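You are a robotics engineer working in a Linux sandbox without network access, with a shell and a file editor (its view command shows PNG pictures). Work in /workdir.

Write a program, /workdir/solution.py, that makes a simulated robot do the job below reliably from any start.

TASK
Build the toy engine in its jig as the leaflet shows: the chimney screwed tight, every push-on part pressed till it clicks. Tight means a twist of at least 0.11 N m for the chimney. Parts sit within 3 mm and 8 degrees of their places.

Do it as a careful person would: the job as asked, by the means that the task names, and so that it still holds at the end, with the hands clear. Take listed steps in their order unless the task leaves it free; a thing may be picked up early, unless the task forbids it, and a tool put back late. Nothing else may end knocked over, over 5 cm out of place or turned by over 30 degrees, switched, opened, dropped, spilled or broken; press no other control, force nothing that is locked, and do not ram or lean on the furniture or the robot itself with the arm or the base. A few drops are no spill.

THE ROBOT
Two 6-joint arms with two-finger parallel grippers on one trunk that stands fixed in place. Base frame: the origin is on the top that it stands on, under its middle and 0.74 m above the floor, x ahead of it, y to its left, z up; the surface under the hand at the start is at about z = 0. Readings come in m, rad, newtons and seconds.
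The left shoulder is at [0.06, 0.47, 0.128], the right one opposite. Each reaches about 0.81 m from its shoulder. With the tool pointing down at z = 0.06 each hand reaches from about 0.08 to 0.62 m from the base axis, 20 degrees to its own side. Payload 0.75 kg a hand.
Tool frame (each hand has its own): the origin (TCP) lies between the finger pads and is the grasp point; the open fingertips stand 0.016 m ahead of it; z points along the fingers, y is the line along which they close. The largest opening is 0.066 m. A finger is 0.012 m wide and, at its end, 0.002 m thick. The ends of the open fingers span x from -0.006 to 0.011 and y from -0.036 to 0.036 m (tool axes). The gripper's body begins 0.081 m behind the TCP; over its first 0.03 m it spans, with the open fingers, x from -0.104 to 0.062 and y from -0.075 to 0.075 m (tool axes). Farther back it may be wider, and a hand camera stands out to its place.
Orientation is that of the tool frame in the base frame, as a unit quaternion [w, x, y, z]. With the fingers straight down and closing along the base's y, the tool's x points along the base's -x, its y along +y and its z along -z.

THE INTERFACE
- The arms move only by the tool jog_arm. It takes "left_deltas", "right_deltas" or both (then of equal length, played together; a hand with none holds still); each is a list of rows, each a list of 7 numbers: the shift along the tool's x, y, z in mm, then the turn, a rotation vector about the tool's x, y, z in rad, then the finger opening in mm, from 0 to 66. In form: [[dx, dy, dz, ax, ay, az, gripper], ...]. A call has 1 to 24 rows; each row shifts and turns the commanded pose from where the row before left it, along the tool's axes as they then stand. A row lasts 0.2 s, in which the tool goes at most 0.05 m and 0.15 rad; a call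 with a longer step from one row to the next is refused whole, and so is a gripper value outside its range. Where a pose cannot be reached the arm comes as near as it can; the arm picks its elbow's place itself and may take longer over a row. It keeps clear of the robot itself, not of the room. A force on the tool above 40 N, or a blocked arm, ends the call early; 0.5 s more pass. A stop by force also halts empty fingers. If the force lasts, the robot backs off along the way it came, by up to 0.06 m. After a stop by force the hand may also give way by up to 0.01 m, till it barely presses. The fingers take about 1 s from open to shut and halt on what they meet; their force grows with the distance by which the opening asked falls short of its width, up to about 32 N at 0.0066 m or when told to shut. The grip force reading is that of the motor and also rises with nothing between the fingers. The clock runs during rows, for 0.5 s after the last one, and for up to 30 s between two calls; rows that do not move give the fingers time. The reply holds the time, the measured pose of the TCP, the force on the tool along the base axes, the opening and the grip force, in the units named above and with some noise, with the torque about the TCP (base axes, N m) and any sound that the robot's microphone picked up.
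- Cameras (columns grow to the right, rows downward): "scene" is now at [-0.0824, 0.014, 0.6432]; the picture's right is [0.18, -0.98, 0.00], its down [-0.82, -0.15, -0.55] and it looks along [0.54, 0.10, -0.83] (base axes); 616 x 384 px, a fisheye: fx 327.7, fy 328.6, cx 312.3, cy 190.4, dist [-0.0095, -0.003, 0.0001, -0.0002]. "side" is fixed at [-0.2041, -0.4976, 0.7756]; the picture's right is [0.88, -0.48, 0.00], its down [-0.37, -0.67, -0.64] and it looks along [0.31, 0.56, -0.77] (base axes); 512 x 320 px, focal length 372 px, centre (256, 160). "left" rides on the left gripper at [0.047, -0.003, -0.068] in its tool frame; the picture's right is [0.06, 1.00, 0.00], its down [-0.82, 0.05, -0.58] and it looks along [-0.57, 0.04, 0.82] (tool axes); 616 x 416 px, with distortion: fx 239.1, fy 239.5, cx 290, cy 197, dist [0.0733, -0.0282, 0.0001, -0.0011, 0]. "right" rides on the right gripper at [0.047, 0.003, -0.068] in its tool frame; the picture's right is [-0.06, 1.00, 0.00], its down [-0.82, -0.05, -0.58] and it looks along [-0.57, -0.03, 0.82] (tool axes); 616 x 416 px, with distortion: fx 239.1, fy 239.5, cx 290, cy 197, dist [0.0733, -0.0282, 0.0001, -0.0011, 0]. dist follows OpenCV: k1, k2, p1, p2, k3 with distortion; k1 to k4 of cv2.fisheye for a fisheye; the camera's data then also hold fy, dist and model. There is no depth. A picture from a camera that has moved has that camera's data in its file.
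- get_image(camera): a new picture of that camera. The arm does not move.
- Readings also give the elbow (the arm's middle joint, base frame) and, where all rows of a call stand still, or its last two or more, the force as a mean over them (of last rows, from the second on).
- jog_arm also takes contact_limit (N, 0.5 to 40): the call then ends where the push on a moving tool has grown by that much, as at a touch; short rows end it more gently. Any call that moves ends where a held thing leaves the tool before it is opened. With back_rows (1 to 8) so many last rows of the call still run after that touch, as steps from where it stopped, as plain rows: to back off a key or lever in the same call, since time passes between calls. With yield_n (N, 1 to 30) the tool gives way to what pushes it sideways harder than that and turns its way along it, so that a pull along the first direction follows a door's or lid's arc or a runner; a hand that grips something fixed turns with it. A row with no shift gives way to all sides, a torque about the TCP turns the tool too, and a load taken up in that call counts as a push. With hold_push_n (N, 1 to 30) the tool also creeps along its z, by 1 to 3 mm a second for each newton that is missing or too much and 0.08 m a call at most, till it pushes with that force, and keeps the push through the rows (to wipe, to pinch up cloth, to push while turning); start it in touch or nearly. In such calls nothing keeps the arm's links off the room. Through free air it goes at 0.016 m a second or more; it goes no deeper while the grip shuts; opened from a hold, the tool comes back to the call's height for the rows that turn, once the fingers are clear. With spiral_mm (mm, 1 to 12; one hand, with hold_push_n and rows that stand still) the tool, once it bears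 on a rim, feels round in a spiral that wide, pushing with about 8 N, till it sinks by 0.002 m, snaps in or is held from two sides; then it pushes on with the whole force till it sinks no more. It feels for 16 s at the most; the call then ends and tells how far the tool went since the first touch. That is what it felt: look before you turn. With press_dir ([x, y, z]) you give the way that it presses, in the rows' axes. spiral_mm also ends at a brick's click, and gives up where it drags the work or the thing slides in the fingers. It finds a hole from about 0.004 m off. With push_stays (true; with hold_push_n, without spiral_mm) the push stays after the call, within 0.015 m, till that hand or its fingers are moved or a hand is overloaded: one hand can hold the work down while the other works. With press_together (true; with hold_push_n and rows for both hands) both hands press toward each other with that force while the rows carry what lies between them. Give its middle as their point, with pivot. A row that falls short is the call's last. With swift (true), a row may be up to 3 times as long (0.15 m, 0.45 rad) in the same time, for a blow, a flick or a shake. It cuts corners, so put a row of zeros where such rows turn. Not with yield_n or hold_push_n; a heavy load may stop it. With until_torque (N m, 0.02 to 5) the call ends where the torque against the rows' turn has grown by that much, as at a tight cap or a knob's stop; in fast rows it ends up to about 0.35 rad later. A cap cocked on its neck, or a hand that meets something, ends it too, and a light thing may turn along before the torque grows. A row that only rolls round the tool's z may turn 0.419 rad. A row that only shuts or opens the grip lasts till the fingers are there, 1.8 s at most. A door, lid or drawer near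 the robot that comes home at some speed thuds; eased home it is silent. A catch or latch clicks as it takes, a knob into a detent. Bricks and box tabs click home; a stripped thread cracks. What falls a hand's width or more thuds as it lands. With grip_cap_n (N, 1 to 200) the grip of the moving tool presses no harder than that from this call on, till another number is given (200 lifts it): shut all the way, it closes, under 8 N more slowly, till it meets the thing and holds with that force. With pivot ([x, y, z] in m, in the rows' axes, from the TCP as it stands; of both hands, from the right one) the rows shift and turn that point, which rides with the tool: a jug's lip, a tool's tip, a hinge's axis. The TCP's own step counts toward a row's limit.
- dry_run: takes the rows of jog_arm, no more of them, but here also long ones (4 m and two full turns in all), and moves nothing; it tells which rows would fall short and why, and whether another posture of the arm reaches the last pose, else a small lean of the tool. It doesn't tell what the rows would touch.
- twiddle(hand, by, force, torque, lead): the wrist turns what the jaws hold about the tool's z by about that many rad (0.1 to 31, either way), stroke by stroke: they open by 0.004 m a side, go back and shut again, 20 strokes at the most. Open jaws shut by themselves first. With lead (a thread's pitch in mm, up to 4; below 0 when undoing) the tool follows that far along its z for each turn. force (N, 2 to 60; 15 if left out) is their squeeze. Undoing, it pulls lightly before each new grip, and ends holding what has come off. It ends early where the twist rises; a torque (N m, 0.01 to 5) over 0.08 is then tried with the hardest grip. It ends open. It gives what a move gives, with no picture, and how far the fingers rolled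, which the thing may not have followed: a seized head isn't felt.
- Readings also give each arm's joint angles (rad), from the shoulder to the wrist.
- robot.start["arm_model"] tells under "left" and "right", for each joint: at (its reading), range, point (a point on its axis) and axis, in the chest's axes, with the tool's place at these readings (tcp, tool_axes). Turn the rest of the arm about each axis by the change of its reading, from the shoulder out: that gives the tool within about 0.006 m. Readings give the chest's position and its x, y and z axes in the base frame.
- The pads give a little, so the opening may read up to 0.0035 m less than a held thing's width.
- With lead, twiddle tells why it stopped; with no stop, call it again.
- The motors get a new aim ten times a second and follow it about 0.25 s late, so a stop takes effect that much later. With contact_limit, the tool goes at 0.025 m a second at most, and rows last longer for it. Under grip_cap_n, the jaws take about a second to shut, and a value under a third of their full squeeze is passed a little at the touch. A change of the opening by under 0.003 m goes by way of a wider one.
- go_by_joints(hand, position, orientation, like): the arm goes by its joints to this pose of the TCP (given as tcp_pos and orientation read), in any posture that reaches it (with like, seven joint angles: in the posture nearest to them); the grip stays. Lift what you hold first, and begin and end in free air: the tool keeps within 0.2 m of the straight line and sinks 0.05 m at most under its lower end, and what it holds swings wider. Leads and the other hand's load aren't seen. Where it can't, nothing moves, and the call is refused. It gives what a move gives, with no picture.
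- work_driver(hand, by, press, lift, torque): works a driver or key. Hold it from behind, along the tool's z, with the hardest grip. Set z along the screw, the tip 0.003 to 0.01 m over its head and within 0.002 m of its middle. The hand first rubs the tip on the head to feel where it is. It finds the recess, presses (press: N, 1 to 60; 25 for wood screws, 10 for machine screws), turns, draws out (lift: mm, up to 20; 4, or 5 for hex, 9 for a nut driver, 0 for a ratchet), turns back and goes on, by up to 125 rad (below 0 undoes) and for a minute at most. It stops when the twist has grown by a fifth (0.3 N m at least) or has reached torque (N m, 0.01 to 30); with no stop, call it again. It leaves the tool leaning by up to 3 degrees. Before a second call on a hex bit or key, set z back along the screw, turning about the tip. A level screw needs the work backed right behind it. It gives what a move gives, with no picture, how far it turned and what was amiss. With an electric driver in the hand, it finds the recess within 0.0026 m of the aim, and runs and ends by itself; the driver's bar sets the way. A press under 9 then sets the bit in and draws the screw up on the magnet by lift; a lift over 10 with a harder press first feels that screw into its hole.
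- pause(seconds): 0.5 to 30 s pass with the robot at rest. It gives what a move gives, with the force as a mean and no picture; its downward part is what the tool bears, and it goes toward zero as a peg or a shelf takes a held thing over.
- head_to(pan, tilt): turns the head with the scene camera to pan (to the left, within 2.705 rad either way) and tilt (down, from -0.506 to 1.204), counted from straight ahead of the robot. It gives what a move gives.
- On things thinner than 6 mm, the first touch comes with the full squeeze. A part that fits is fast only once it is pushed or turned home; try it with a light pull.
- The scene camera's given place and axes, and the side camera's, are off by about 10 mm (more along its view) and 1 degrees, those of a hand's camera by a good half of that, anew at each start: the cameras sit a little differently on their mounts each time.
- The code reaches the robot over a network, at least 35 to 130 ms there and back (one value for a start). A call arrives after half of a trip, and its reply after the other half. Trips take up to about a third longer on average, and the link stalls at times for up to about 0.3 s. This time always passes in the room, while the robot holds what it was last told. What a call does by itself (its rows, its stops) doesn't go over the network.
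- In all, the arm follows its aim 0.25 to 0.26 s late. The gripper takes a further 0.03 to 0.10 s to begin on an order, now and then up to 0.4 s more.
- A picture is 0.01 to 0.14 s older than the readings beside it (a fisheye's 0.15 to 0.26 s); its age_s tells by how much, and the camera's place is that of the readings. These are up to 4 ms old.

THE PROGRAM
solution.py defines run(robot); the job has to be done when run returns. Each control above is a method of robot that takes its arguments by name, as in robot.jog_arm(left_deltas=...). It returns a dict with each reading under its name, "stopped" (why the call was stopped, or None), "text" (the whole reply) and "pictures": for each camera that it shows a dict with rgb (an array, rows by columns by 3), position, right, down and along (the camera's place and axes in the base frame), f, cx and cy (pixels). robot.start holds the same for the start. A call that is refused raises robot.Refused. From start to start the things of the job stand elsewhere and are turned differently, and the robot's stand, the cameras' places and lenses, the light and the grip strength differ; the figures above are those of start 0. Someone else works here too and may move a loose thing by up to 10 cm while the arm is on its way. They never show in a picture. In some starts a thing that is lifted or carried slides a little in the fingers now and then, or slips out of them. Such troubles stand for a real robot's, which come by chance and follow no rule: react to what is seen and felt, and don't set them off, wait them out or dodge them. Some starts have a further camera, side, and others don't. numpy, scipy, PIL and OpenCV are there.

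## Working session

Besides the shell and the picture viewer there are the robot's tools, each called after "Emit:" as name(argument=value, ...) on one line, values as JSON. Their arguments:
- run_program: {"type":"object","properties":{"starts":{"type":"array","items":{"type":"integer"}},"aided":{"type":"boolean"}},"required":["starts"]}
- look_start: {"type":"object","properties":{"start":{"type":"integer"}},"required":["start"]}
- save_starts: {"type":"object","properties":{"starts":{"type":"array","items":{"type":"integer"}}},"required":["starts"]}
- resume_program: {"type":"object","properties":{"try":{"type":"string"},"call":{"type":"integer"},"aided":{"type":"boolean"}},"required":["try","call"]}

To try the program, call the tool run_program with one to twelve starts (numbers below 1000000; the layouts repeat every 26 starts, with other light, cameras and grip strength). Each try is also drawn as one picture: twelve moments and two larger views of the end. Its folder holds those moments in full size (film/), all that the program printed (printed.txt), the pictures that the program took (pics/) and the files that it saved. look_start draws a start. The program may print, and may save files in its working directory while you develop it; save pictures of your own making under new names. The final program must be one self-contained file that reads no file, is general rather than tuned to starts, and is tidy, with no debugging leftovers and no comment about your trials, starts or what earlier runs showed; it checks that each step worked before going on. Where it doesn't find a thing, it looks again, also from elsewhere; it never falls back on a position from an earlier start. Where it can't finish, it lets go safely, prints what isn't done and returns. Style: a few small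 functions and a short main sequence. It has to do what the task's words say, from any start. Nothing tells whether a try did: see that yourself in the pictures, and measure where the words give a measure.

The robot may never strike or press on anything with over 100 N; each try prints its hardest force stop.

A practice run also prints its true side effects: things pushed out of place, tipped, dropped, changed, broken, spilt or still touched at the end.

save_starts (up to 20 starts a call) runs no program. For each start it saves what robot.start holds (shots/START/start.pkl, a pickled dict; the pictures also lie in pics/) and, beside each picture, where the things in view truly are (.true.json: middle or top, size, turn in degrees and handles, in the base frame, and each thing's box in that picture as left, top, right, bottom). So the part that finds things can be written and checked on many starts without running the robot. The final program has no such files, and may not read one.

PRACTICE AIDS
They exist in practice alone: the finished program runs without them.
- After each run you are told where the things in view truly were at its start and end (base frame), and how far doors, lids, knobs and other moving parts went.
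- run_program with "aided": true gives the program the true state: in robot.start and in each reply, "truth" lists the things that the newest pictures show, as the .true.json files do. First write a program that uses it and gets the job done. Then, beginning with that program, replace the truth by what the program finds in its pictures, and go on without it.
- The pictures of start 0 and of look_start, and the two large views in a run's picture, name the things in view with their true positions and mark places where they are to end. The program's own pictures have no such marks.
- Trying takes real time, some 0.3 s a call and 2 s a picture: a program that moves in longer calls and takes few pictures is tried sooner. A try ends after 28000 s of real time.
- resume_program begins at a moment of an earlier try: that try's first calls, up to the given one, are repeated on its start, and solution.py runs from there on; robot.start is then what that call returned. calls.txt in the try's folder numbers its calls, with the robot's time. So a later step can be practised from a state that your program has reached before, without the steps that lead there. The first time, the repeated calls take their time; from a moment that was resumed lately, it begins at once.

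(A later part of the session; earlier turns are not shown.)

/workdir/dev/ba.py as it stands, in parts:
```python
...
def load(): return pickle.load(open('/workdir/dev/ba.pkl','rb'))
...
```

```bash
cd /workdir && cat dev/show.py; sed -n '/CHECKPOINT before geared/,$p' runs/034_start30/log.txt | cut -c1-200 | grep -v "survey [fbcrdh]" | head -70; sed -n '/CHECKPOINT before chimney/,$p' runs/034_start28/log.txt | cut -c1-200; ls runs/034_start30/pics | tail -5
```

```text
# usage: show.py run call[,call..] [scale] [x0,x1,y0,y1] [cols]  -> pics/t.png
exec(open('/workdir/dev/load.py').read())
V=views(sys.argv[1])
if len(sys.argv)<3:
    for v in V: print(v['call'],[(f['group'][0][0],round(float(f['quality']),2)) for f in v['fits']])
    sys.exit()
s=float(sys.argv[3]) if len(sys.argv)>3 else 2; crop=[int(x) for x in sys.argv[4].split(',')] if len(sys.argv)>4 else [130,470,20,300]; ims=[]
for c in sys.argv[2].split(','):
    raw=c.endswith('r'); v=[v for v in V if v['call']==int(c.rstrip('r'))][-1]; im=overlay(View(v['pic']),[],s,None,.75).copy()
    for f in v['fits']*(not raw):
        if f['pixels'] is not None:
            for p,h in zip(f['pixels'],f['hits']):
                q=((p+.5)*s-.5).round().astype(int); cv2.rectangle(im,tuple(q),tuple(q+(s>1.9)),(0,255,0) if h>.3 else (255,0,255),-1)
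    x0,x1,y0,y1=(np.array(crop)*s).astype(int); t=np.zeros((y1-y0,x1-x0,3),np.uint8); im=im[y0:y1,x0:x1]; t[:im.shape[0],:im.shape[1]]=im
    ims.append(lab(t,c+' '+' '.join('%.2f'%f['quality'] for f in v['fits'][-3:])))
sheet(ims,'/workdir/pics/t.png',int(sys.argv[5]) if len(sys.argv)>5 else min(2,len(ims)))
[109] CHECKPOINT before geared wheelset real 332 cpu 55 sim 165
[110] grasp 24.37 True 57 [ 2.3 0. 6. 0. -0. 0. ] [ [160., 6., 97.] ,  [160., 81., 99.] ,  [135., 253., 101.] ,  [135., 253., 101.] ]
[112] see geared wheelset 0.17 209 [-2.12 -0.4 -0.34 0.06 -0. -0.58]
[113] way [ [137., 251., 106.] ,  [230., 311., 123.] ,  [250., 440., 140.] ,  [250., 440., 140.] ]
[116] anchor 0.65 [-3.26 -3.16 -0.61 -0.19 -0.29 0.1 ]
[116] survey geared wheelset 0.1 [326.33 240.82 28.4 -64.33 76.49 -76.49]
[116] survey motor 0.37 [275.97 102.2 -0.1 0. 0. -87.62]
[117] grasp -12.0 False 10.0 [ -0. -5.91 2.51 35.95 35.95 -84.69] [ [249., 439., 143.] ,  [270., 359., 114.] ,  [291., 278., 85.] ,  [291., 278., 85.] ]
[119] near 0.02 [( 0.03 ,  [ 1., 0., -12., 0., 40., 0.]  , ( 0.03 ,  [-1., 0., -1., 0., -0., 0.]  ]
[119] see geared wheelset 0.09 283 [ 2.63 -1.01 -1.12 -4.32 -0. 0.49]
[120] way [ [290., 276., 83.] ,  [270., 358., 111.] ,  [250., 440., 140.] ,  [250., 440., 140.] ]
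[123] anchor 0.65 [-3.18 -3.15 -0.49 -0.19 -0.3 0.1 ]
[123] survey geared wheelset 0.1 [326.28 240.5 28.4 -66.11 74. -74. ]
[123] survey motor 0.37 [275.88 102.19 -0.1 0. 0. -85.19]
[123] grasp -12.0 False 10.0 [ 0. -5.91 2.51 35.95 35.95 -84.69] None
[123] grasp -14.5 False 10.0 [ -0. -3.22 5.56 39.81 -39.81 83.47] None
[124] grasp -19.0 False 10.0 [ -0. -6.35 1.01 46.72 46.72 -80.93] [ [251., 443., 142.] ,  [276., 354., 119.] ,  [300., 265., 95.] ,  [300., 265., 95.] ]
[126] near 0.04 [( 0.05 ,  [ 4., 0., -3., 0., 106., 0.]  , ( 0.04 ,  [ 4., 0., -3., 0., -0., 0.]  ]
[126] see geared wheelset 0.1 267 [ 3.91 -0.53 -1.56 -2.34 -0.01 -2. ]
[127] way [ [300., 265., 92.] ,  [275., 352., 116.] ,  [250., 440., 140.] ,  [250., 440., 140.] ]
[130] anchor 0.65 [-3.3 -3.11 -0.64 -0.19 -0.29 0.1 ]
[130] survey geared wheelset 0.1 [326.29 240.47 28.4 -66.13 73.98 -73.98]
[130] survey motor 0.38 [275.94 102.15 -0.1 0. 0. -87.45]
[130] grasp -12.0 False 10.0 [ 0. -5.91 2.51 35.95 35.95 -84.69] None
[130] grasp -14.5 False 10.0 [ -0. -3.22 5.56 39.81 -39.81 83.47] None
[131] grasp -19.0 False 10.0 [ -0. -6.35 1.01 46.72 46.72 -80.93] [ [250., 440., 143.] ,  [275., 352., 119.] ,  [300., 265., 95.] ,  [300., 265., 95.] ]
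[133] near 0.04 [( 0.05 ,  [ 4., -0., -3., 0., 108., 0.]  , ( 0.04 ,  [ 4., -0., -3., 0., -0., 0.]  ]
[133] see geared wheelset 0.11 256 [ 3.17 -0.35 -1.57 -3.01 0. -4.13]
[134] way [ [298., 267., 91.] ,  [274., 353., 115.] ,  [250., 440., 140.] ,  [250., 440., 140.] ]
[137] anchor 0.65 [-3.27 -3.25 -0.56 -0.2 -0.29 0.1 ]
[137] survey geared wheelset 0.1 [326. 241.18 28.4 -89.83 6.46 -6.46]
[137] survey motor 0.37 [275.93 102.14 -0.1 0. 0. -87.69]
[138] grasp -12.0 False 10.0 [ 0. -5.91 2.51 35.95 35.95 -84.69] [ [252., 441., 142.] ,  [331., 323., 119.] ,  [290., 205., 95.] ,  [290., 205., 85.] ]
[141] near 0.01 [( 0.03 ,  [ 1., 0., -22., 0., -102., 0.]  , ( 0.02 ,  [ -1., 0., -4., 0., -143., 0.]  ]
[141] see geared wheelset 0.1 272 [-0.41 -3.43 -3.78 -8.89 -0.1 -2.93]
[141] TROUBLE geared wheelset it is not where it seemed to be [289.58 204.22 81.97 -53.18 126.53 21.46] 21.9
[147] way [ [290., 206., 136.] ,  [330., 323., 138.] ,  [250., 440., 140.] ,  [250., 440., 140.] ]
[151] anchor 0.65 [-3.15 -3.22 -0.43 -0.2 -0.3 0.1 ]
[151] survey geared wheelset 0.1 [326.09 240.5 28.4 -66.99 72.74 -72.74]
[151] survey motor 0.37 [275.86 102.17 -0.1 0. 0. -87.05]
[152] grasp -12.06 False 10.0 [ 0. -5.91 2.51 35.95 35.95 -84.69] [ [252., 439., 143.] ,  [270., 356., 114.] ,  [287., 274., 85.] ,  [287., 274., 85.] ]
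[154] near 0.02 [( 0.03 ,  [ 7., 0., -6., 0., -141., 0.]  , ( 0.02 ,  [ 12., 10., 39., 88., 23., -23.]  ]
[154] see geared wheelset 0.11 279 [ 3.33 -1.7 -1.35 -3.26 0. -2.28]
[155] way [ [286., 272., 95.] ,  [268., 356., 118.] ,  [250., 440., 140.] ,  [250., 440., 140.] ]
[158] anchor 0.65 [-2.93 -2.57 0.28 -0.14 -0.31 0.05]
[158] survey motor 0.37 [275.74 102.16 -0.1 0. 0. -87.54]
[158] survey weight 0.22 [ 322.02 241.88 0. -0. -0. -149.12]
[160] anchor 0.66 [-4.93 -2.7 -2.11 0.02 -0.45 0.53]
[160] survey geared wheelset 0.12 [327.51 241.4 28.4 -60.88 80.99 -80.99]
[161] grasp -108.6 False 10.0 [ 0. -5.91 2.51 35.95 35.95 -84.69] [ [260., 487., 147.] ,  [278., 384., 121.] ,  [296., 282., 95.] ,  [296., 282., 85.] ]
[163] near 0.03 [( 0.03 ,  [ -1., -0., -14., 0., -93., 0.]  , ( 0.03 ,  [ 4., -0., -0., 0., -0., 0.]  ]
[163] see geared wheelset 0.08 204 [ 0.19 1.05 0.55 -0.49 0.04 -1.36]
[164] way [ [293., 283., 79.] ,  [271., 362., 110.] ,  [250., 440., 140.] ,  [250., 440., 140.] ]
[167] anchor 0.66 [-3.75 0.3 -4.26 0.13 -0.27 0.13]
[167] survey geared wheelset 0.11 [328.66 242.43 28.4 -63.3 77.87 -77.87]
[167] survey motor 0.34 [277.69 101.16 -0.1 0. 0. -86.04]
[434] CHECKPOINT before chimney real 921 cpu 118 sim 641
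[435] grasp 24.98 True 20 [ 0. -0. 24. 0. -0. 180.] [ [168., -30., 150.] ,  [194., -84., 150.] ,  [ 220., -137., 150.] ,  [ 220., -137., 94.] ]
[437] near 0.54 [( 0.6 ,  [-0., -0., 0., 0., 0., 0.]  , ( 0.59 ,  [ -0., -0., 0., 0., 0., -21.]  ]
[437] see chimney 0.87 128 [-0. -0. 0.05 0. -0. 0.01]
[441] see chimney 0.0 133 [-0.01 -0. 0. 0. -0. -0. ]
[441] TROUBLE chimney it has been moved [ 219.33 -137.64 53.39 124.89 -129.44 -0.01] 32.3
188_scene.png
191_left.json
191_left.png
196_scene.json
196_scene.png
```

```bash
cd /workdir && python dev/show.py 034_start32 272,275 3 150,450,100,330 2
```

```text
(no output)
```

```bash
cd /workdir && cp pics/t.png pics/t1.png; ls runs/034_start30/pics | grep png | tr '\n' ' '; echo; ls runs/034_start28/pics | grep png | tail -4; python - <<'EOF'
import cv2,glob,numpy as np
a=sorted(glob.glob('runs/034_start30/pics/*_left.png')); b=sorted(glob.glob('runs/034_start28/pics/*_right.png'))
print(a[13:20])
EOF
```

```text
000_left.png 000_right.png 000_scene.png 000_side.png 005_scene.png 007_scene.png 009_scene.png 013_left.png 016_left.png 020_left.png 023_left.png 027_left.png 030_left.png 034_left.png 037_left.png 043_right.png 047_right.png 050_right.png 054_right.png 057_right.png 061_right.png 064_right.png 069_scene.png 071_scene.png 073_scene.png 075_scene.png 079_left.png 083_left.png 089_left.png 093_left.png 099_left.png 107_left.png 120_left.png 127_left.png 130_left.png 135_scene.png 139_left.png 144_scene.png 148_left.png 153_scene.png 157_left.png 161_scene.png 166_left.png 177_scene.png 181_left.png 185_scene.png 188_scene.png 191_left.png 196_scene.png 
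471_right.png
477_right.png
480_right.png
484_right.png
['runs/034_start30/pics/099_left.png', 'runs/034_start30/pics/107_left.png', 'runs/034_start30/pics/120_left.png', 'runs/034_start30/pics/127_left.png', 'runs/034_start30/pics/130_left.png', 'runs/034_start30/pics/139_left.png', 'runs/034_start30/pics/148_left.png']
```

View /workdir/pics/t.png

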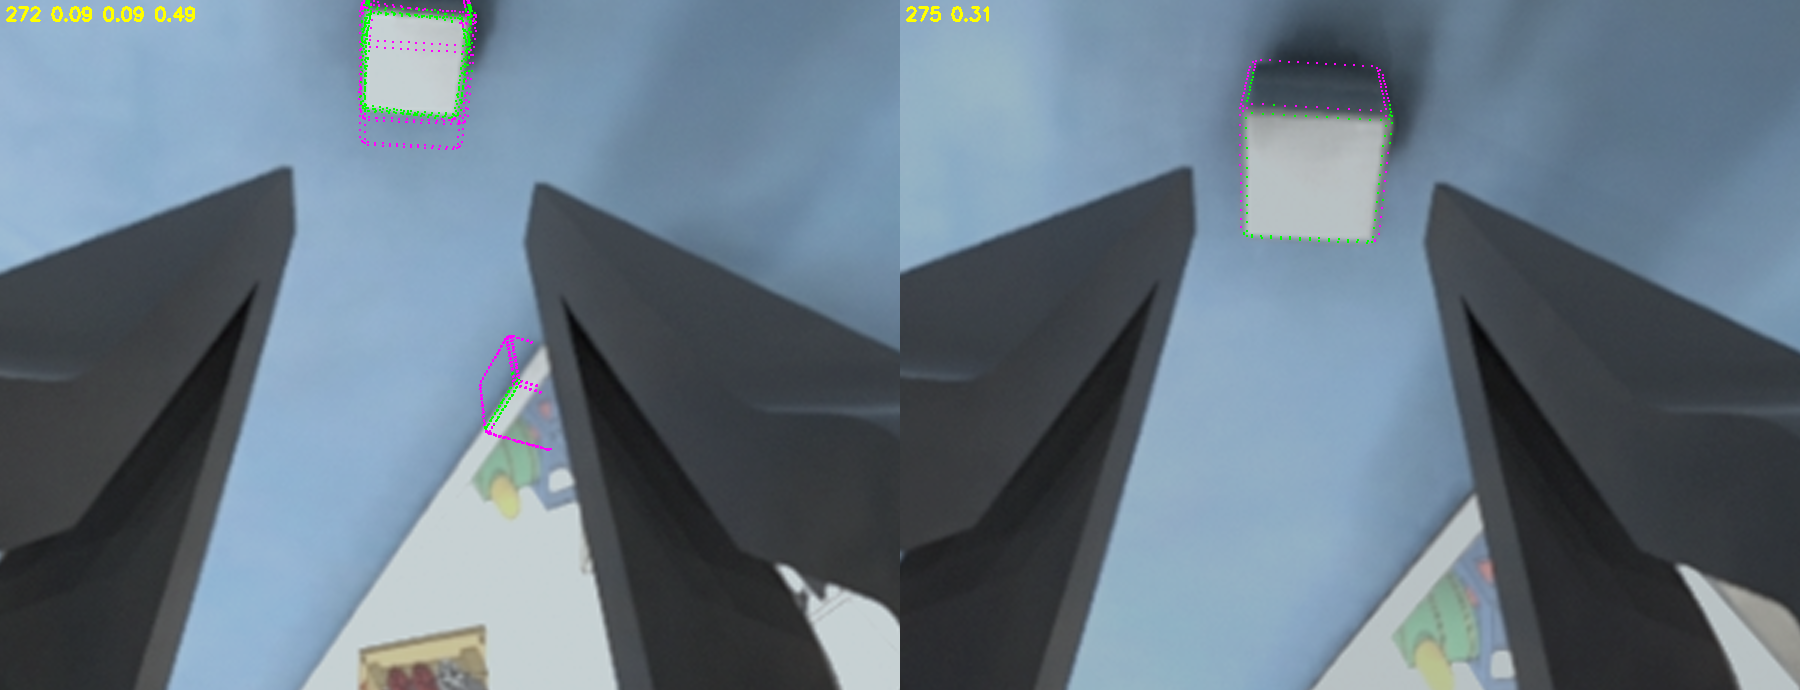

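```bash
cd /workdir && python - <<'EOF'
import cv2,glob,numpy as np
fs=['runs/034_start30/pics/075_scene.png','runs/034_start30/pics/135_scene.png','runs/034_start30/pics/130_left.png','runs/034_start28/pics/480_right.png','runs/034_start28/pics/484_right.png',sorted(glob.glob('runs/034_start27/pics/*_scene.png'))[-1]]
ims=[cv2.resize(cv2.imread(f),(616,400)) for f in fs]
cv2.imwrite('pics/t.png',np.vstack([np.hstack(ims[:3]),np.hstack(ims[3:])]))
EOF
sed -n '/CHECKPOINT before boiler/,$p' runs/034_start27/log.txt | cut -c1-200; grep -h "large" runs/034_start30/log.txt
```

```text
[430] CHECKPOINT before boiler real 831 cpu 109 sim 610
[431] grasp 24.85 True 36 [ 18.7 0. 31. 0. -0. 180. ] [ [162., 41., 123.] ,  [158., -17., 112.] ,  [ 134., -172., 101.] ,  [ 134., -172., 101.] ]
[433] near 0.24 [( 0.26 ,  [ 0., -1., 0., 0., 0., -2.]  , ( 0.26 ,  [ 0., -1., 0., 0., 0., -2.]  ]
[433] see boiler 0.67 433 [-0.13 -0.05 -0.77 -0. 0.04 -0.07]
[436] see boiler 0.64 432 [-0.5 -0.5 -0.09 0.02 0.12 0.28]
[440] gripped 35.3 [-0.04 -0.19 -0.85]
[441]  >> jog_arm ['stopped in row 6 (right hand : the held thing left the tool; the commanded pose is now the measured one']
[441] TROUBLE boiler stopped in row 6 (right hand : the held thing left the tool; the commanded pose is now the measured one [ 131.88 -169.44 59.58 -116.29 136.77 0.42] 0.0
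[447] way [ [ 133., -166., 118.] ,  [ 191., -303., 129.] ,  [ 250., -440., 140.] ,  [ 250., -440., 140.] ]
[450] anchor 0.71 [-3.06 5.27 -0.54 -1.03 0.05 -0.2 ]
[450] survey boiler 0.26 [ 136.52 -157.14 0. -0. -0. -98.23]
[450] survey cab 0.35 [ 205.62 -303. 0. -0. -0. -111.59]
[450] survey roof 0.76 [ 362.14 -164.75 0. 0. 0. -80.82]
[450] survey bunker 0.33 [ 334.38 -236.84 0. -0. -0. -126.67]
[450] survey chimney 0.33 [313.88 -64.67 0. 0. 0. 32.13]
[450] survey dome 0.64 [ 263.75 -112.23 0. 0. 0. -86.92]
[450] survey headlamp 0.43 [ 134.35 -250.19 0. -0. -0. -136.61]
[4] large 0.54 [159.14 15.64 0. 0. 0. -89.39]
[6] large 0.85 [ 495.82 -113.68 0. -0. -0. -96.73]
[8] large 0.37 [132.13 256.01 0. 0. 0. -89.66]
[61] large 0.82 [ 495.91 -109.09 0. -0. -0. -97.35]
[63] large 0.36 [134.8 262.92 0. 0. 0. -89.91]
```

View /workdir/pics/t.png

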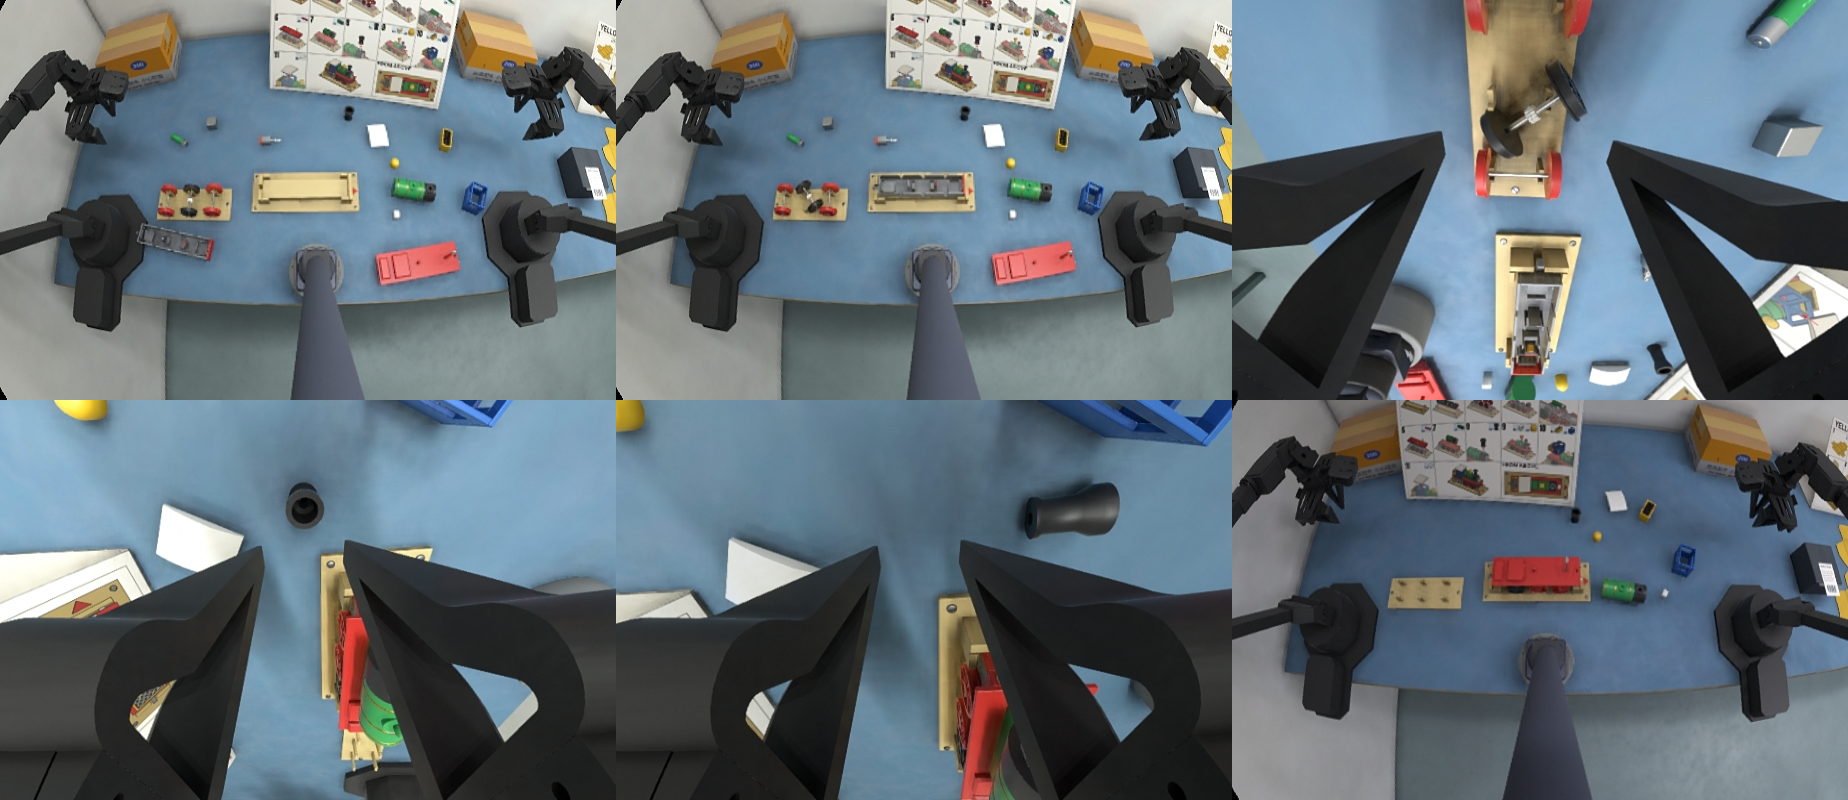

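```bash
cd /workdir && sed -n '/CHECKPOINT before chassis/,/CHECKPOINT before geared/p' runs/034_start30/log.txt | cut -c1-200 | grep -v "survey" | head -14; python - <<'EOF'
import cv2,glob,numpy as np
fs=['runs/034_start30/pics/%s_left.png'%n for n in ('079','083','089','093','099')]
ims=[cv2.resize(cv2.imread(f),(616,416)) for f in fs]
ims.append(cv2.resize(cv2.imread('runs/034_start28/pics/484_right.png')[50:180,370:562],(616,416),interpolation=cv2.INTER_CUBIC))
ims[-1]=(255*(ims[-1]/255)**.6).astype(np.uint8)
cv2.imwrite('pics/t.png',np.vstack([np.hstack(ims[:3]),np.hstack(ims[3:])]))
EOF
python -c "
import json
for t in json.load(open('/workdir/shots/2/pics/000_scene.true.json'))['things']: print(t['name'],t['size'])"
```

```text
[63] CHECKPOINT before chassis real 153 cpu 26 sim 82
[65] anchor 0.71 [-2.55 -2.55 -1.92 -0.14 -0.33 0.38]
[66] grasp 18.84 True 40 [ 5.04 0. 20.02 0. 10. 0. ] [ [252., 438., 144.] ,  [220., 273., 117.] ,  [ 50., 278., 89.] ,  [ 50., 278., 89.] ]
[68] near 0.18 [( 0.19 ,  [1., 1., 0., 0., 0., 0.]  , ( 0.04 ,  [94., 1., 0., 0., 0., 0.]  ]
[68] see chassis 0.74 700 [ 0.03 0.01 -0.5 0.02 0.21 -0. ]
[71] see chassis 0.7 700 [-0.08 0.38 0.02 -0.06 -0.04 -0.06]
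[74] gripped 39.2 [-0.49 0.11 -0.66]
[76] held [ 0.31 ,  0.6 ] [ 1.42 0.31 0.29 -0.01 -10.81 -0.37]
[77] way [ [ 54., 288., 95.] ,  [128., 152., 95.] ,  [202., 15., 95.] ,  [202., 15., 73.] ]
[80] held [ 0.26 ,  0.57 ] [-5.57 -0.15 -2.18 0.16 -6.83 1.61]
[80] engine 0.8 118 [1.09 0.66 1.31] [ 0.43 0.6 -0.15 0.02 -0.01 0.04]
[85] held [ 0.62 ] [ 0.01 -0.03 0.11 0.14 0.14 0.13]
[85] engine 0.88 181 [0.32 0.11 0.24] [-0.2 -0.27 -0.51 -0.05 0.02 -0. ]
[92] held [ 0.58 ,  0.59 ] [ 0. 0.02 0.02 0.1 -0.01 -0.02]
engine chassis [0.183, 0.04, 0.023]
geared wheelset [0.037, 0.057, 0.037]
plain wheelset [0.037, 0.057, 0.037]
plain wheelset [0.037, 0.057, 0.037]
engine motor [0.047, 0.02, 0.015]
ballast weight [0.022, 0.022, 0.022]
green boiler [0.088, 0.036, 0.049]
green cell [0.05, 0.014, 0.014]
red footplate [0.17, 0.058, 0.069]
chimney [0.023, 0.023, 0.029]
yellow dome [0.019, 0.019, 0.018]
headlamp [0.012, 0.014, 0.018]
blue cab [0.038, 0.05, 0.044]
cab roof [0.041, 0.055, 0.014]
coal bunker [0.023, 0.046, 0.024]
engine leaflet [0.42, 0.193, 0.265]
```

View /workdir/pics/t.png

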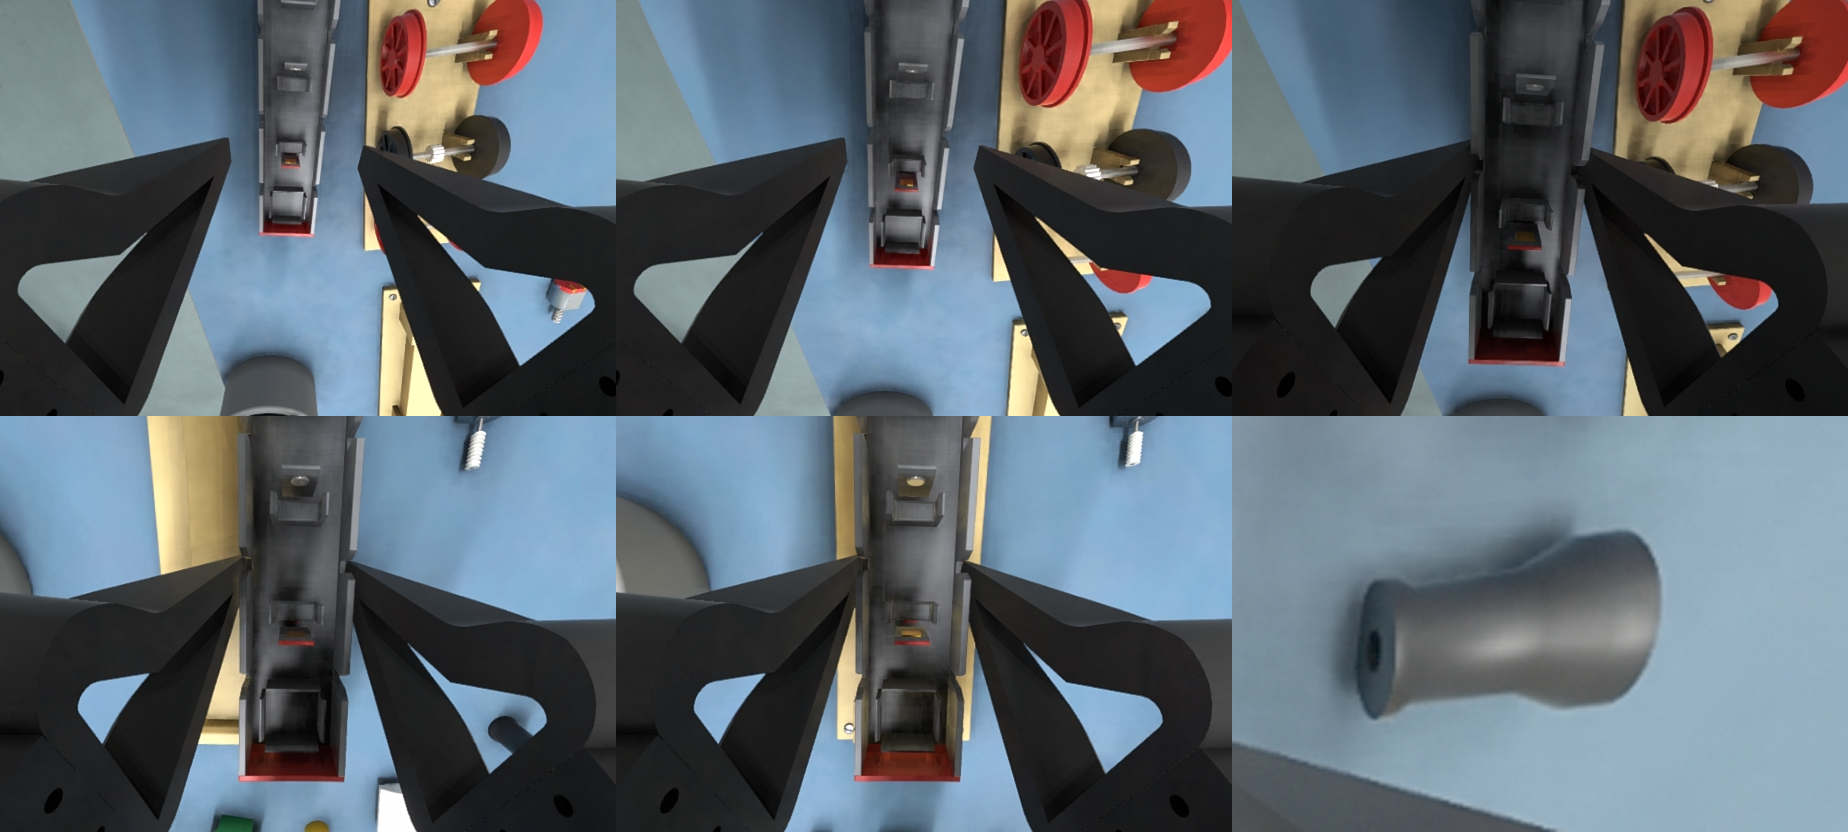

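```bash
cd /workdir && cat > dev/stat.py <<'EOF'
import sys,glob,re,numpy as np
from collections import defaultdict
np.set_printoptions(precision=1,suppress=True,linewidth=200)
S=defaultdict(list); R=defaultdict(list); Q=defaultdict(list); H=defaultdict(list); E=defaultdict(list)
num=lambda s:[float(x) for x in re.findall(r'-?\d+\.?\d*(?:e-?\d+)?',s)]
for f in sorted(sum([glob.glob('/workdir/runs/%s*/log.txt'%a) for a in sys.argv[1:]],[])):
    part=None; st=f.split('/')[-2]; n=0
    for l in open(f):
        c,l=l.split('] ',1)
        if l.startswith('CHECKPOINT'): part=l[18:].split(' real')[0]; n=0
        if l.startswith('entry'): n+=1
        if l.startswith('SEAT'):
            v=num(l); S[part].append(v); R[part].append(n)
            if n>1: print(st,c+']',part,'tries',n)
        if l.startswith('see '): Q[part].append(num(l)[0])
        if l.startswith('engine '): E[part].append(num(l)[0])
        if l.startswith('held '):
            v=num(l); H[part].append(max(v[:-6]))
            if np.abs(v[-6:-3]).max()>2.2 or np.abs(v[-3:]).max()>3: print(st,c+']',part,'slide',v[:-6],v[-6:])
for p in S:
    a=np.array(S[p]); print('%-16s n%d seatQ %.2f mean'%(p,len(a),a[:,0].min()),a[:,1:].mean(0),'max',abs(a[:,1:]).max(0),'see %.2f held %.2f eng %.2f'%(min(Q[p]),min(H[p]),min(E[p])))
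EOF
python dev/stat.py 034
```

```text
034_start27 [347] weight tries 4
034_start28 [76] chassis slide [0.49, 0.61] [1.73, -0.08, -0.42, -0.12, -9.77, 0.17]
034_start28 [80] chassis slide [0.55, 0.56] [1.1, -0.09, -0.36, -0.24, -8.49, 0.65]
034_start29 [382] footplate tries 2
034_start30 [76] chassis slide [0.31, 0.6] [1.42, 0.31, 0.29, -0.01, -10.81, -0.37]
034_start30 [80] chassis slide [0.26, 0.57] [-5.57, -0.15, -2.18, 0.16, -6.83, 1.61]
034_start31 [312] weight tries 2
034_start33 [388] footplate slide [0.68] [-0.26, 0.62, 3.16, 0.24, -0.75, -0.0]
034_start33 [405] footplate tries 2
034_start36 [83] chassis slide [0.63] [1.14, 0.55, -0.39, -0.35, -9.19, 0.16]
034_start36 [87] chassis slide [0.63] [0.29, -0.03, -1.07, -0.04, -5.53, -0.19]
034_start36 [335] weight tries 2
034_start36 [434] footplate tries 2
chassis          n11 seatQ 0.50 mean [-0.4 -0.4  0.2  0.  -0.1 -0. ] max [0.7 0.6 0.6 0.3 0.3 0.4] see 0.60 held 0.46 eng 0.64
geared wheelset  n10 seatQ 0.74 mean [-0.4 -0.8 -0.1 -0.1 -0.   0.2] max [0.6 1.3 0.5 0.2 0.  0.5] see 0.08 held 0.48 eng 0.49
wheelset         n20 seatQ 0.70 mean [-0.2 -0.6 -0.2 -0.1 -0.   0.2] max [0.6 1.4 0.9 0.3 0.1 0.6] see 0.55 held 0.56 eng 0.42
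motor            n10 seatQ 0.60 mean [-0.3 -0.3  0.3  0.  -0.1  0.1] max [0.6 1.1 0.8 0.2 0.5 0.6] see 0.53 held 0.47 eng 0.50
weight           n9 seatQ 0.65 mean [-0.2 -0.   0.3 -0.1 -0.   0.1] max [0.9 0.7 0.5 0.4 0.5 0.4] see 0.31 held 0.40 eng 0.48
cell             n9 seatQ 0.66 mean [ 0.2 -0.1  0.9  0.  -0.2 -0.1] max [0.7 0.2 1.6 0.1 0.4 0.5] see 0.53 held 0.56 eng 0.42
footplate        n9 seatQ 0.74 mean [-0.3 -0.1 -0.2  0.1 -0.5  0. ] max [1.2 1.1 0.7 0.4 1.  0.2] see 0.73 held 0.68 eng 0.00
boiler           n7 seatQ 0.69 mean [-0.2 -0.2  0.2 -0.2  0.6 -0.1] max [0.6 0.5 0.5 0.7 0.7 0.4] see 0.57 held 0.51 eng 0.60
```

```bash
cd /workdir && sed -n '/CHECKPOINT before weight/,/CHECKPOINT before cell/p' runs/034_start27/log.txt | cut -c1-130 | tail -n +8; sed -n '/CHECKPOINT before footpl/,/CHECKPOINT before boil/p' runs/034_start33/log.txt | cut -c1-130 | tail -n +8
```

```text
[263] see weight 0.41 180 [ 0.62 0.1 0.29 0. 0.01 -0.31]
[267] gripped 21.1 [-0.81 -0.41 0.77]
[269] held [ 0.51 ,  0.5 ] [-0.34 0.48 0.35 -0. 0.1 -0.04]
[270] way [ [220., 244., 120.] ,  [212., 98., 120.] ,  [204., -48., 120.] ,  [204., -48., 96.] ]
[273] held [ 0.55 ,  0.55 ] [-0.11 0.06 0.18 0.03 -0.02 -0.02]
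[273] engine 0.64 700 [0.11 0.15 0.35] [ 0.31 0.49 0.95 0.09 0.01 -0.03]
[276] held [ 0.53 ,  0.54 ] [ 0.03 0.01 -0.01 0.05 0.04 -0.01]
[276] engine 0.65 700 [0.1 0.13 0.32] [ 0.32 -0.01 -0.06 0.16 -0.08 0.09]
[284] held [ 0.41 ,  0.56 ] [-0.54 0.05 1.31 0.03 1.49 -0.04]
[284] engine 0.65 604 [0.09 0.13 0.27] [-0.08 -0.12 -0.07 0.07 -0. -0.03]
[287] entry [-0.2 -0.02 9.87 -0.15 0.02 -0.1 ]
[288] down 8.5 [-0.04 -0.3 9.23 0.02 0.03 -0.09]
[289] down 6 [ 0.17 -0.29 9.23 0.01 0.02 -0.25]
[290] push 4 [-0.34 -0.41 9.03 0.02 0.03 -0.08] [-0.17, 1.27, -0.37]
[291] push 8 [-1.23 -0.7 7.82 -0.08 0.43 -0.17] [-0.21, -1.94, 2.01]
[292] push 12 [-1.36 -0.84 3.18 -0.15 0.68 -0.15] [0.78, -3.88, 3.18]
[293] push 16 [-1.06 -1.12 2.29 -0.15 0.68 -0.14] [0.59, -3.93, 12.66]
[294] push 20 [-0.86 -1.12 1.99 -0.15 0.68 -0.14] [1.05, -7.22, 19.44]
[296] held [ 0.74 ] [-0.22 -0.06 -0.53 0.01 -0.07 0.01]
[296] engine 0.65 589 [0.09 0.12 0.24] [ 0.07 0.18 0.17 0.08 0.02 -0.02]
[296] relaxed [-1.32 -0.74 2.15 -0.39 0.58 -0.13] False
[301] held [ 0.54 ,  0.58 ] [ 0.13 0.02 -0.12 0.03 -0.11 -0.03]
[301] engine 0.64 631 [0.09 0.13 0.25] [-0.17 0.09 -0.23 0.06 0.04 -0.02]
[306] entry [ 0.95 0.13 13. 0.31 -0.28 -0.1 ]
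[307] down 8.5 [ 1.82 1.15 11.08 0.32 -0.45 -0.08]
[308] down 6 [ 2.65 1.14 10.86 0.25 -0.7 0.01]
[309] push 4 [ 2.78 1.2 10.83 0.33 -0.77 0.02] [-0.63, 4.18, 4.83]
[310] push 8 [ 2.78 1.1 10.63 0.33 -0.77 0.02] [-0.74, 4.36, 9.51]
[312] held [ 0.58 ,  0.59 ] [ 0.41 0.04 -0.39 0.04 -0.28 -0.01]
[312] engine 0.65 634 [0.09 0.12 0.25] [ 0.48 0.11 0.11 -0.01 -0.04 0.01]
[312] relaxed [ 2.4 1.14 10.41 0.29 -0.94 -0.01] False
[316] held [ 0.57 ,  0.58 ] [ 0.04 0.02 -0.09 0.04 -0.07 -0.02]
[316] engine 0.65 622 [0.08 0.12 0.25] [-0.04 -0.15 0.18 -0. 0. 0.05]
[320] entry [ 0.87 -0.36 10.31 -0.03 0.12 0. ]
[321] down 8.5 [ 1.99 0.13 10.45 0.06 -0.12 -0.07]
[322] down 6 [ 2.59 0.12 10.19 0.15 -0.36 -0.05]
[323] push 4 [ 2.59 0.22 9.99 0.15 -0.36 -0.05] [0.12, -0.47, 5.12]
[324] push 8 [ 1.84 -0.31 9.96 -0.02 -0.21 -0.06] [-0.89, 4.5, 6.92]
[326] held [ 0.61 ] [ 0.12 0.03 -0.18 0.04 -0.04 -0.01]
[326] engine 0.66 623 [0.09 0.12 0.26] [ 0.01 -0.21 -0.18 -0.06 -0.02 0.02]
[326] relaxed [ 1.95 0.1 10.14 0.07 -0.23 -0.09] False
[330] held [ 0.58 ,  0.59 ] [ 0.01 0.01 -0.03 0.02 -0.03 -0. ]
[330] engine 0.67 631 [0.08 0.12 0.24] [ 0.07 0.27 0. 0.06 -0.02 0.03]
[335] entry [-1.41 -0.64 11.26 -0.06 0.17 -0.05]
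[336] down 8.5 [ 0.08 -0.31 8.8 -0.13 -0.4 0. ]
[337] down 6 [ 0.4 -0.24 8.27 -0.04 -0.47 0.01]
[338] push 4 [-1.3 -0.87 3.22 -0.03 -0.15 -0.19] [-0.64, 2.16, 1.89]
[339] push 8 [-1.01 -1.24 0.83 -0.02 -0.15 -0.17] [0.79, -3.81, 9.7]
[341] held [ 0.75 ] [-0.14 -0.01 0.17 -0.01 -0.05 0.02]
[341] engine 0.64 601 [0.09 0.11 0.25] [-0.37 -0.29 -0.07 0.02 0.05 -0.1 ]
[341] relaxed [-0.37 -0.72 1.15 -0.22 -0.43 -0.05] False
[347] engine 0.75 700 [0.11 0.13 0.35] [-0.18 0.56 -0.14 0.03 -0.08 0.01]
[347] SEAT weight 0.68 [-0.17 -0.07 0.27 0.08 -0. 0.23]
[347] CHECKPOINT before cell real 664 cpu 89 sim 489
[366] held [ 0.78 ] [-0.14 0.36 -0.3 0.01 -0.32 0.25]
[367] way [ [ 47., -188., 120.] ,  [127., -75., 120.] ,  [206., 38., 120.] ,  [206., 38., 95.] ]
[370] held [ 0.78 ] [ 0.04 -0.03 0.1 -0.05 -0.09 -0.05]
[370] engine 0.6 242 [0.17 0.21 0.49] [-0.35 -0.31 0.55 0. 0.01 0.01]
[372] held [ 0.8 ] [-0.02 0.03 -0.04 -0.04 0.07 0.03]
[372] engine 0.0 0 [0.89 0.9 0.71] [ 0. 0. 0. -0. 0. 0.]
[379] held [ 0.79 ] [-0.02 -0. -0.02 -0.03 0.01 0. ]
[379] engine 0.0 0 [0.78 0.79 0.61] [-0. 0. 0. 0. -0. 0.]
[379] entry [ 0.53 0.15 7.39 -0.06 -0.08 0.09]
[380] down 4.5 [-0.13 1.01 5.29 0.27 0.24 0.19]
[381] down 2 [-0.48 1.06 5.07 0.35 0.32 -0.04]
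[382] push 4 [-0.04 1.51 4.62 0.43 0.24 -0.04] [0.96, 3.38, 7.33]
[383] push 8 [0.51 1.58 3.85 0.75 0.08 0.2 ] [0.01, 0.99, 10.13]
[384] push 12 [0.49 1.62 3.1 0.67 0.16 0.21] [-0.32, 1.18, 15.24]
[385] push 16 [0.79 0.93 2.6 0.67 0.16 0.22] [-0.48, -0.94, 18.43]
[386] push 20 [0.35 0.63 0.38 0.75 0.24 0.16] [1.19, 8.29, 23.73]
[388] held [ 0.68 ] [-0.26 0.62 3.16 0.24 -0.75 -0. ]
[388] engine 0.0 0 [1.29 1.29 1.21] [-0. 0. 0. 0. 0. 0.]
[388] relaxed [ 0.09 1.29 3.77 1.16 -0.5 0.15] False
[391] held [ 0.69 ] [-0.07 0. 0.07 0.1 -0.03 -0.02]
[391] engine 0.0 0 [0.78 0.79 0.61] [ 0. 0. 0. -0. -0. 0.]
[393] entry [ 0.09 0.26 8.22 0.12 -0.05 0.21]
[394] down 4.5 [-0.65 0.05 4.95 0.12 0.12 -0. ]
[395] down 2 [-0.74 -0.49 2.63 0.03 0.36 0.11]
[396]  >> jog_arm ['heard: snap']
[396] push 4 [-0.5 -1.33 -0.1 -0.14 0.37 -0.03] [0.66, 4.47, 6.51]
[397] push 8 [-0.35 -1.03 -0.6 -0.3 0.53 -0.02] [-0.07, -0.83, 10.74]
[399] held [ 0.71 ] [ 0.23 -0.12 0.66 0.06 -0.71 0.01]
[399] engine 0.0 0 [1.28 1.29 1.21] [-0. -0. -0. -0. 0. -0.]
[399] relaxed [-0.12 -1.08 0.29 -0.49 -0.1 0. ] True
[405] engine 0.93 54 [1.38 0.3 1.19] [ 0.02 0.55 -0.07 0.05 -0.01 -0.03]
[405] SEAT footplate 0.8 [-0.06 -0.6 -0.27 0.19 -0.2 -0.06]
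[405] CHECKPOINT before boiler real 782 cpu 103 sim 571
```

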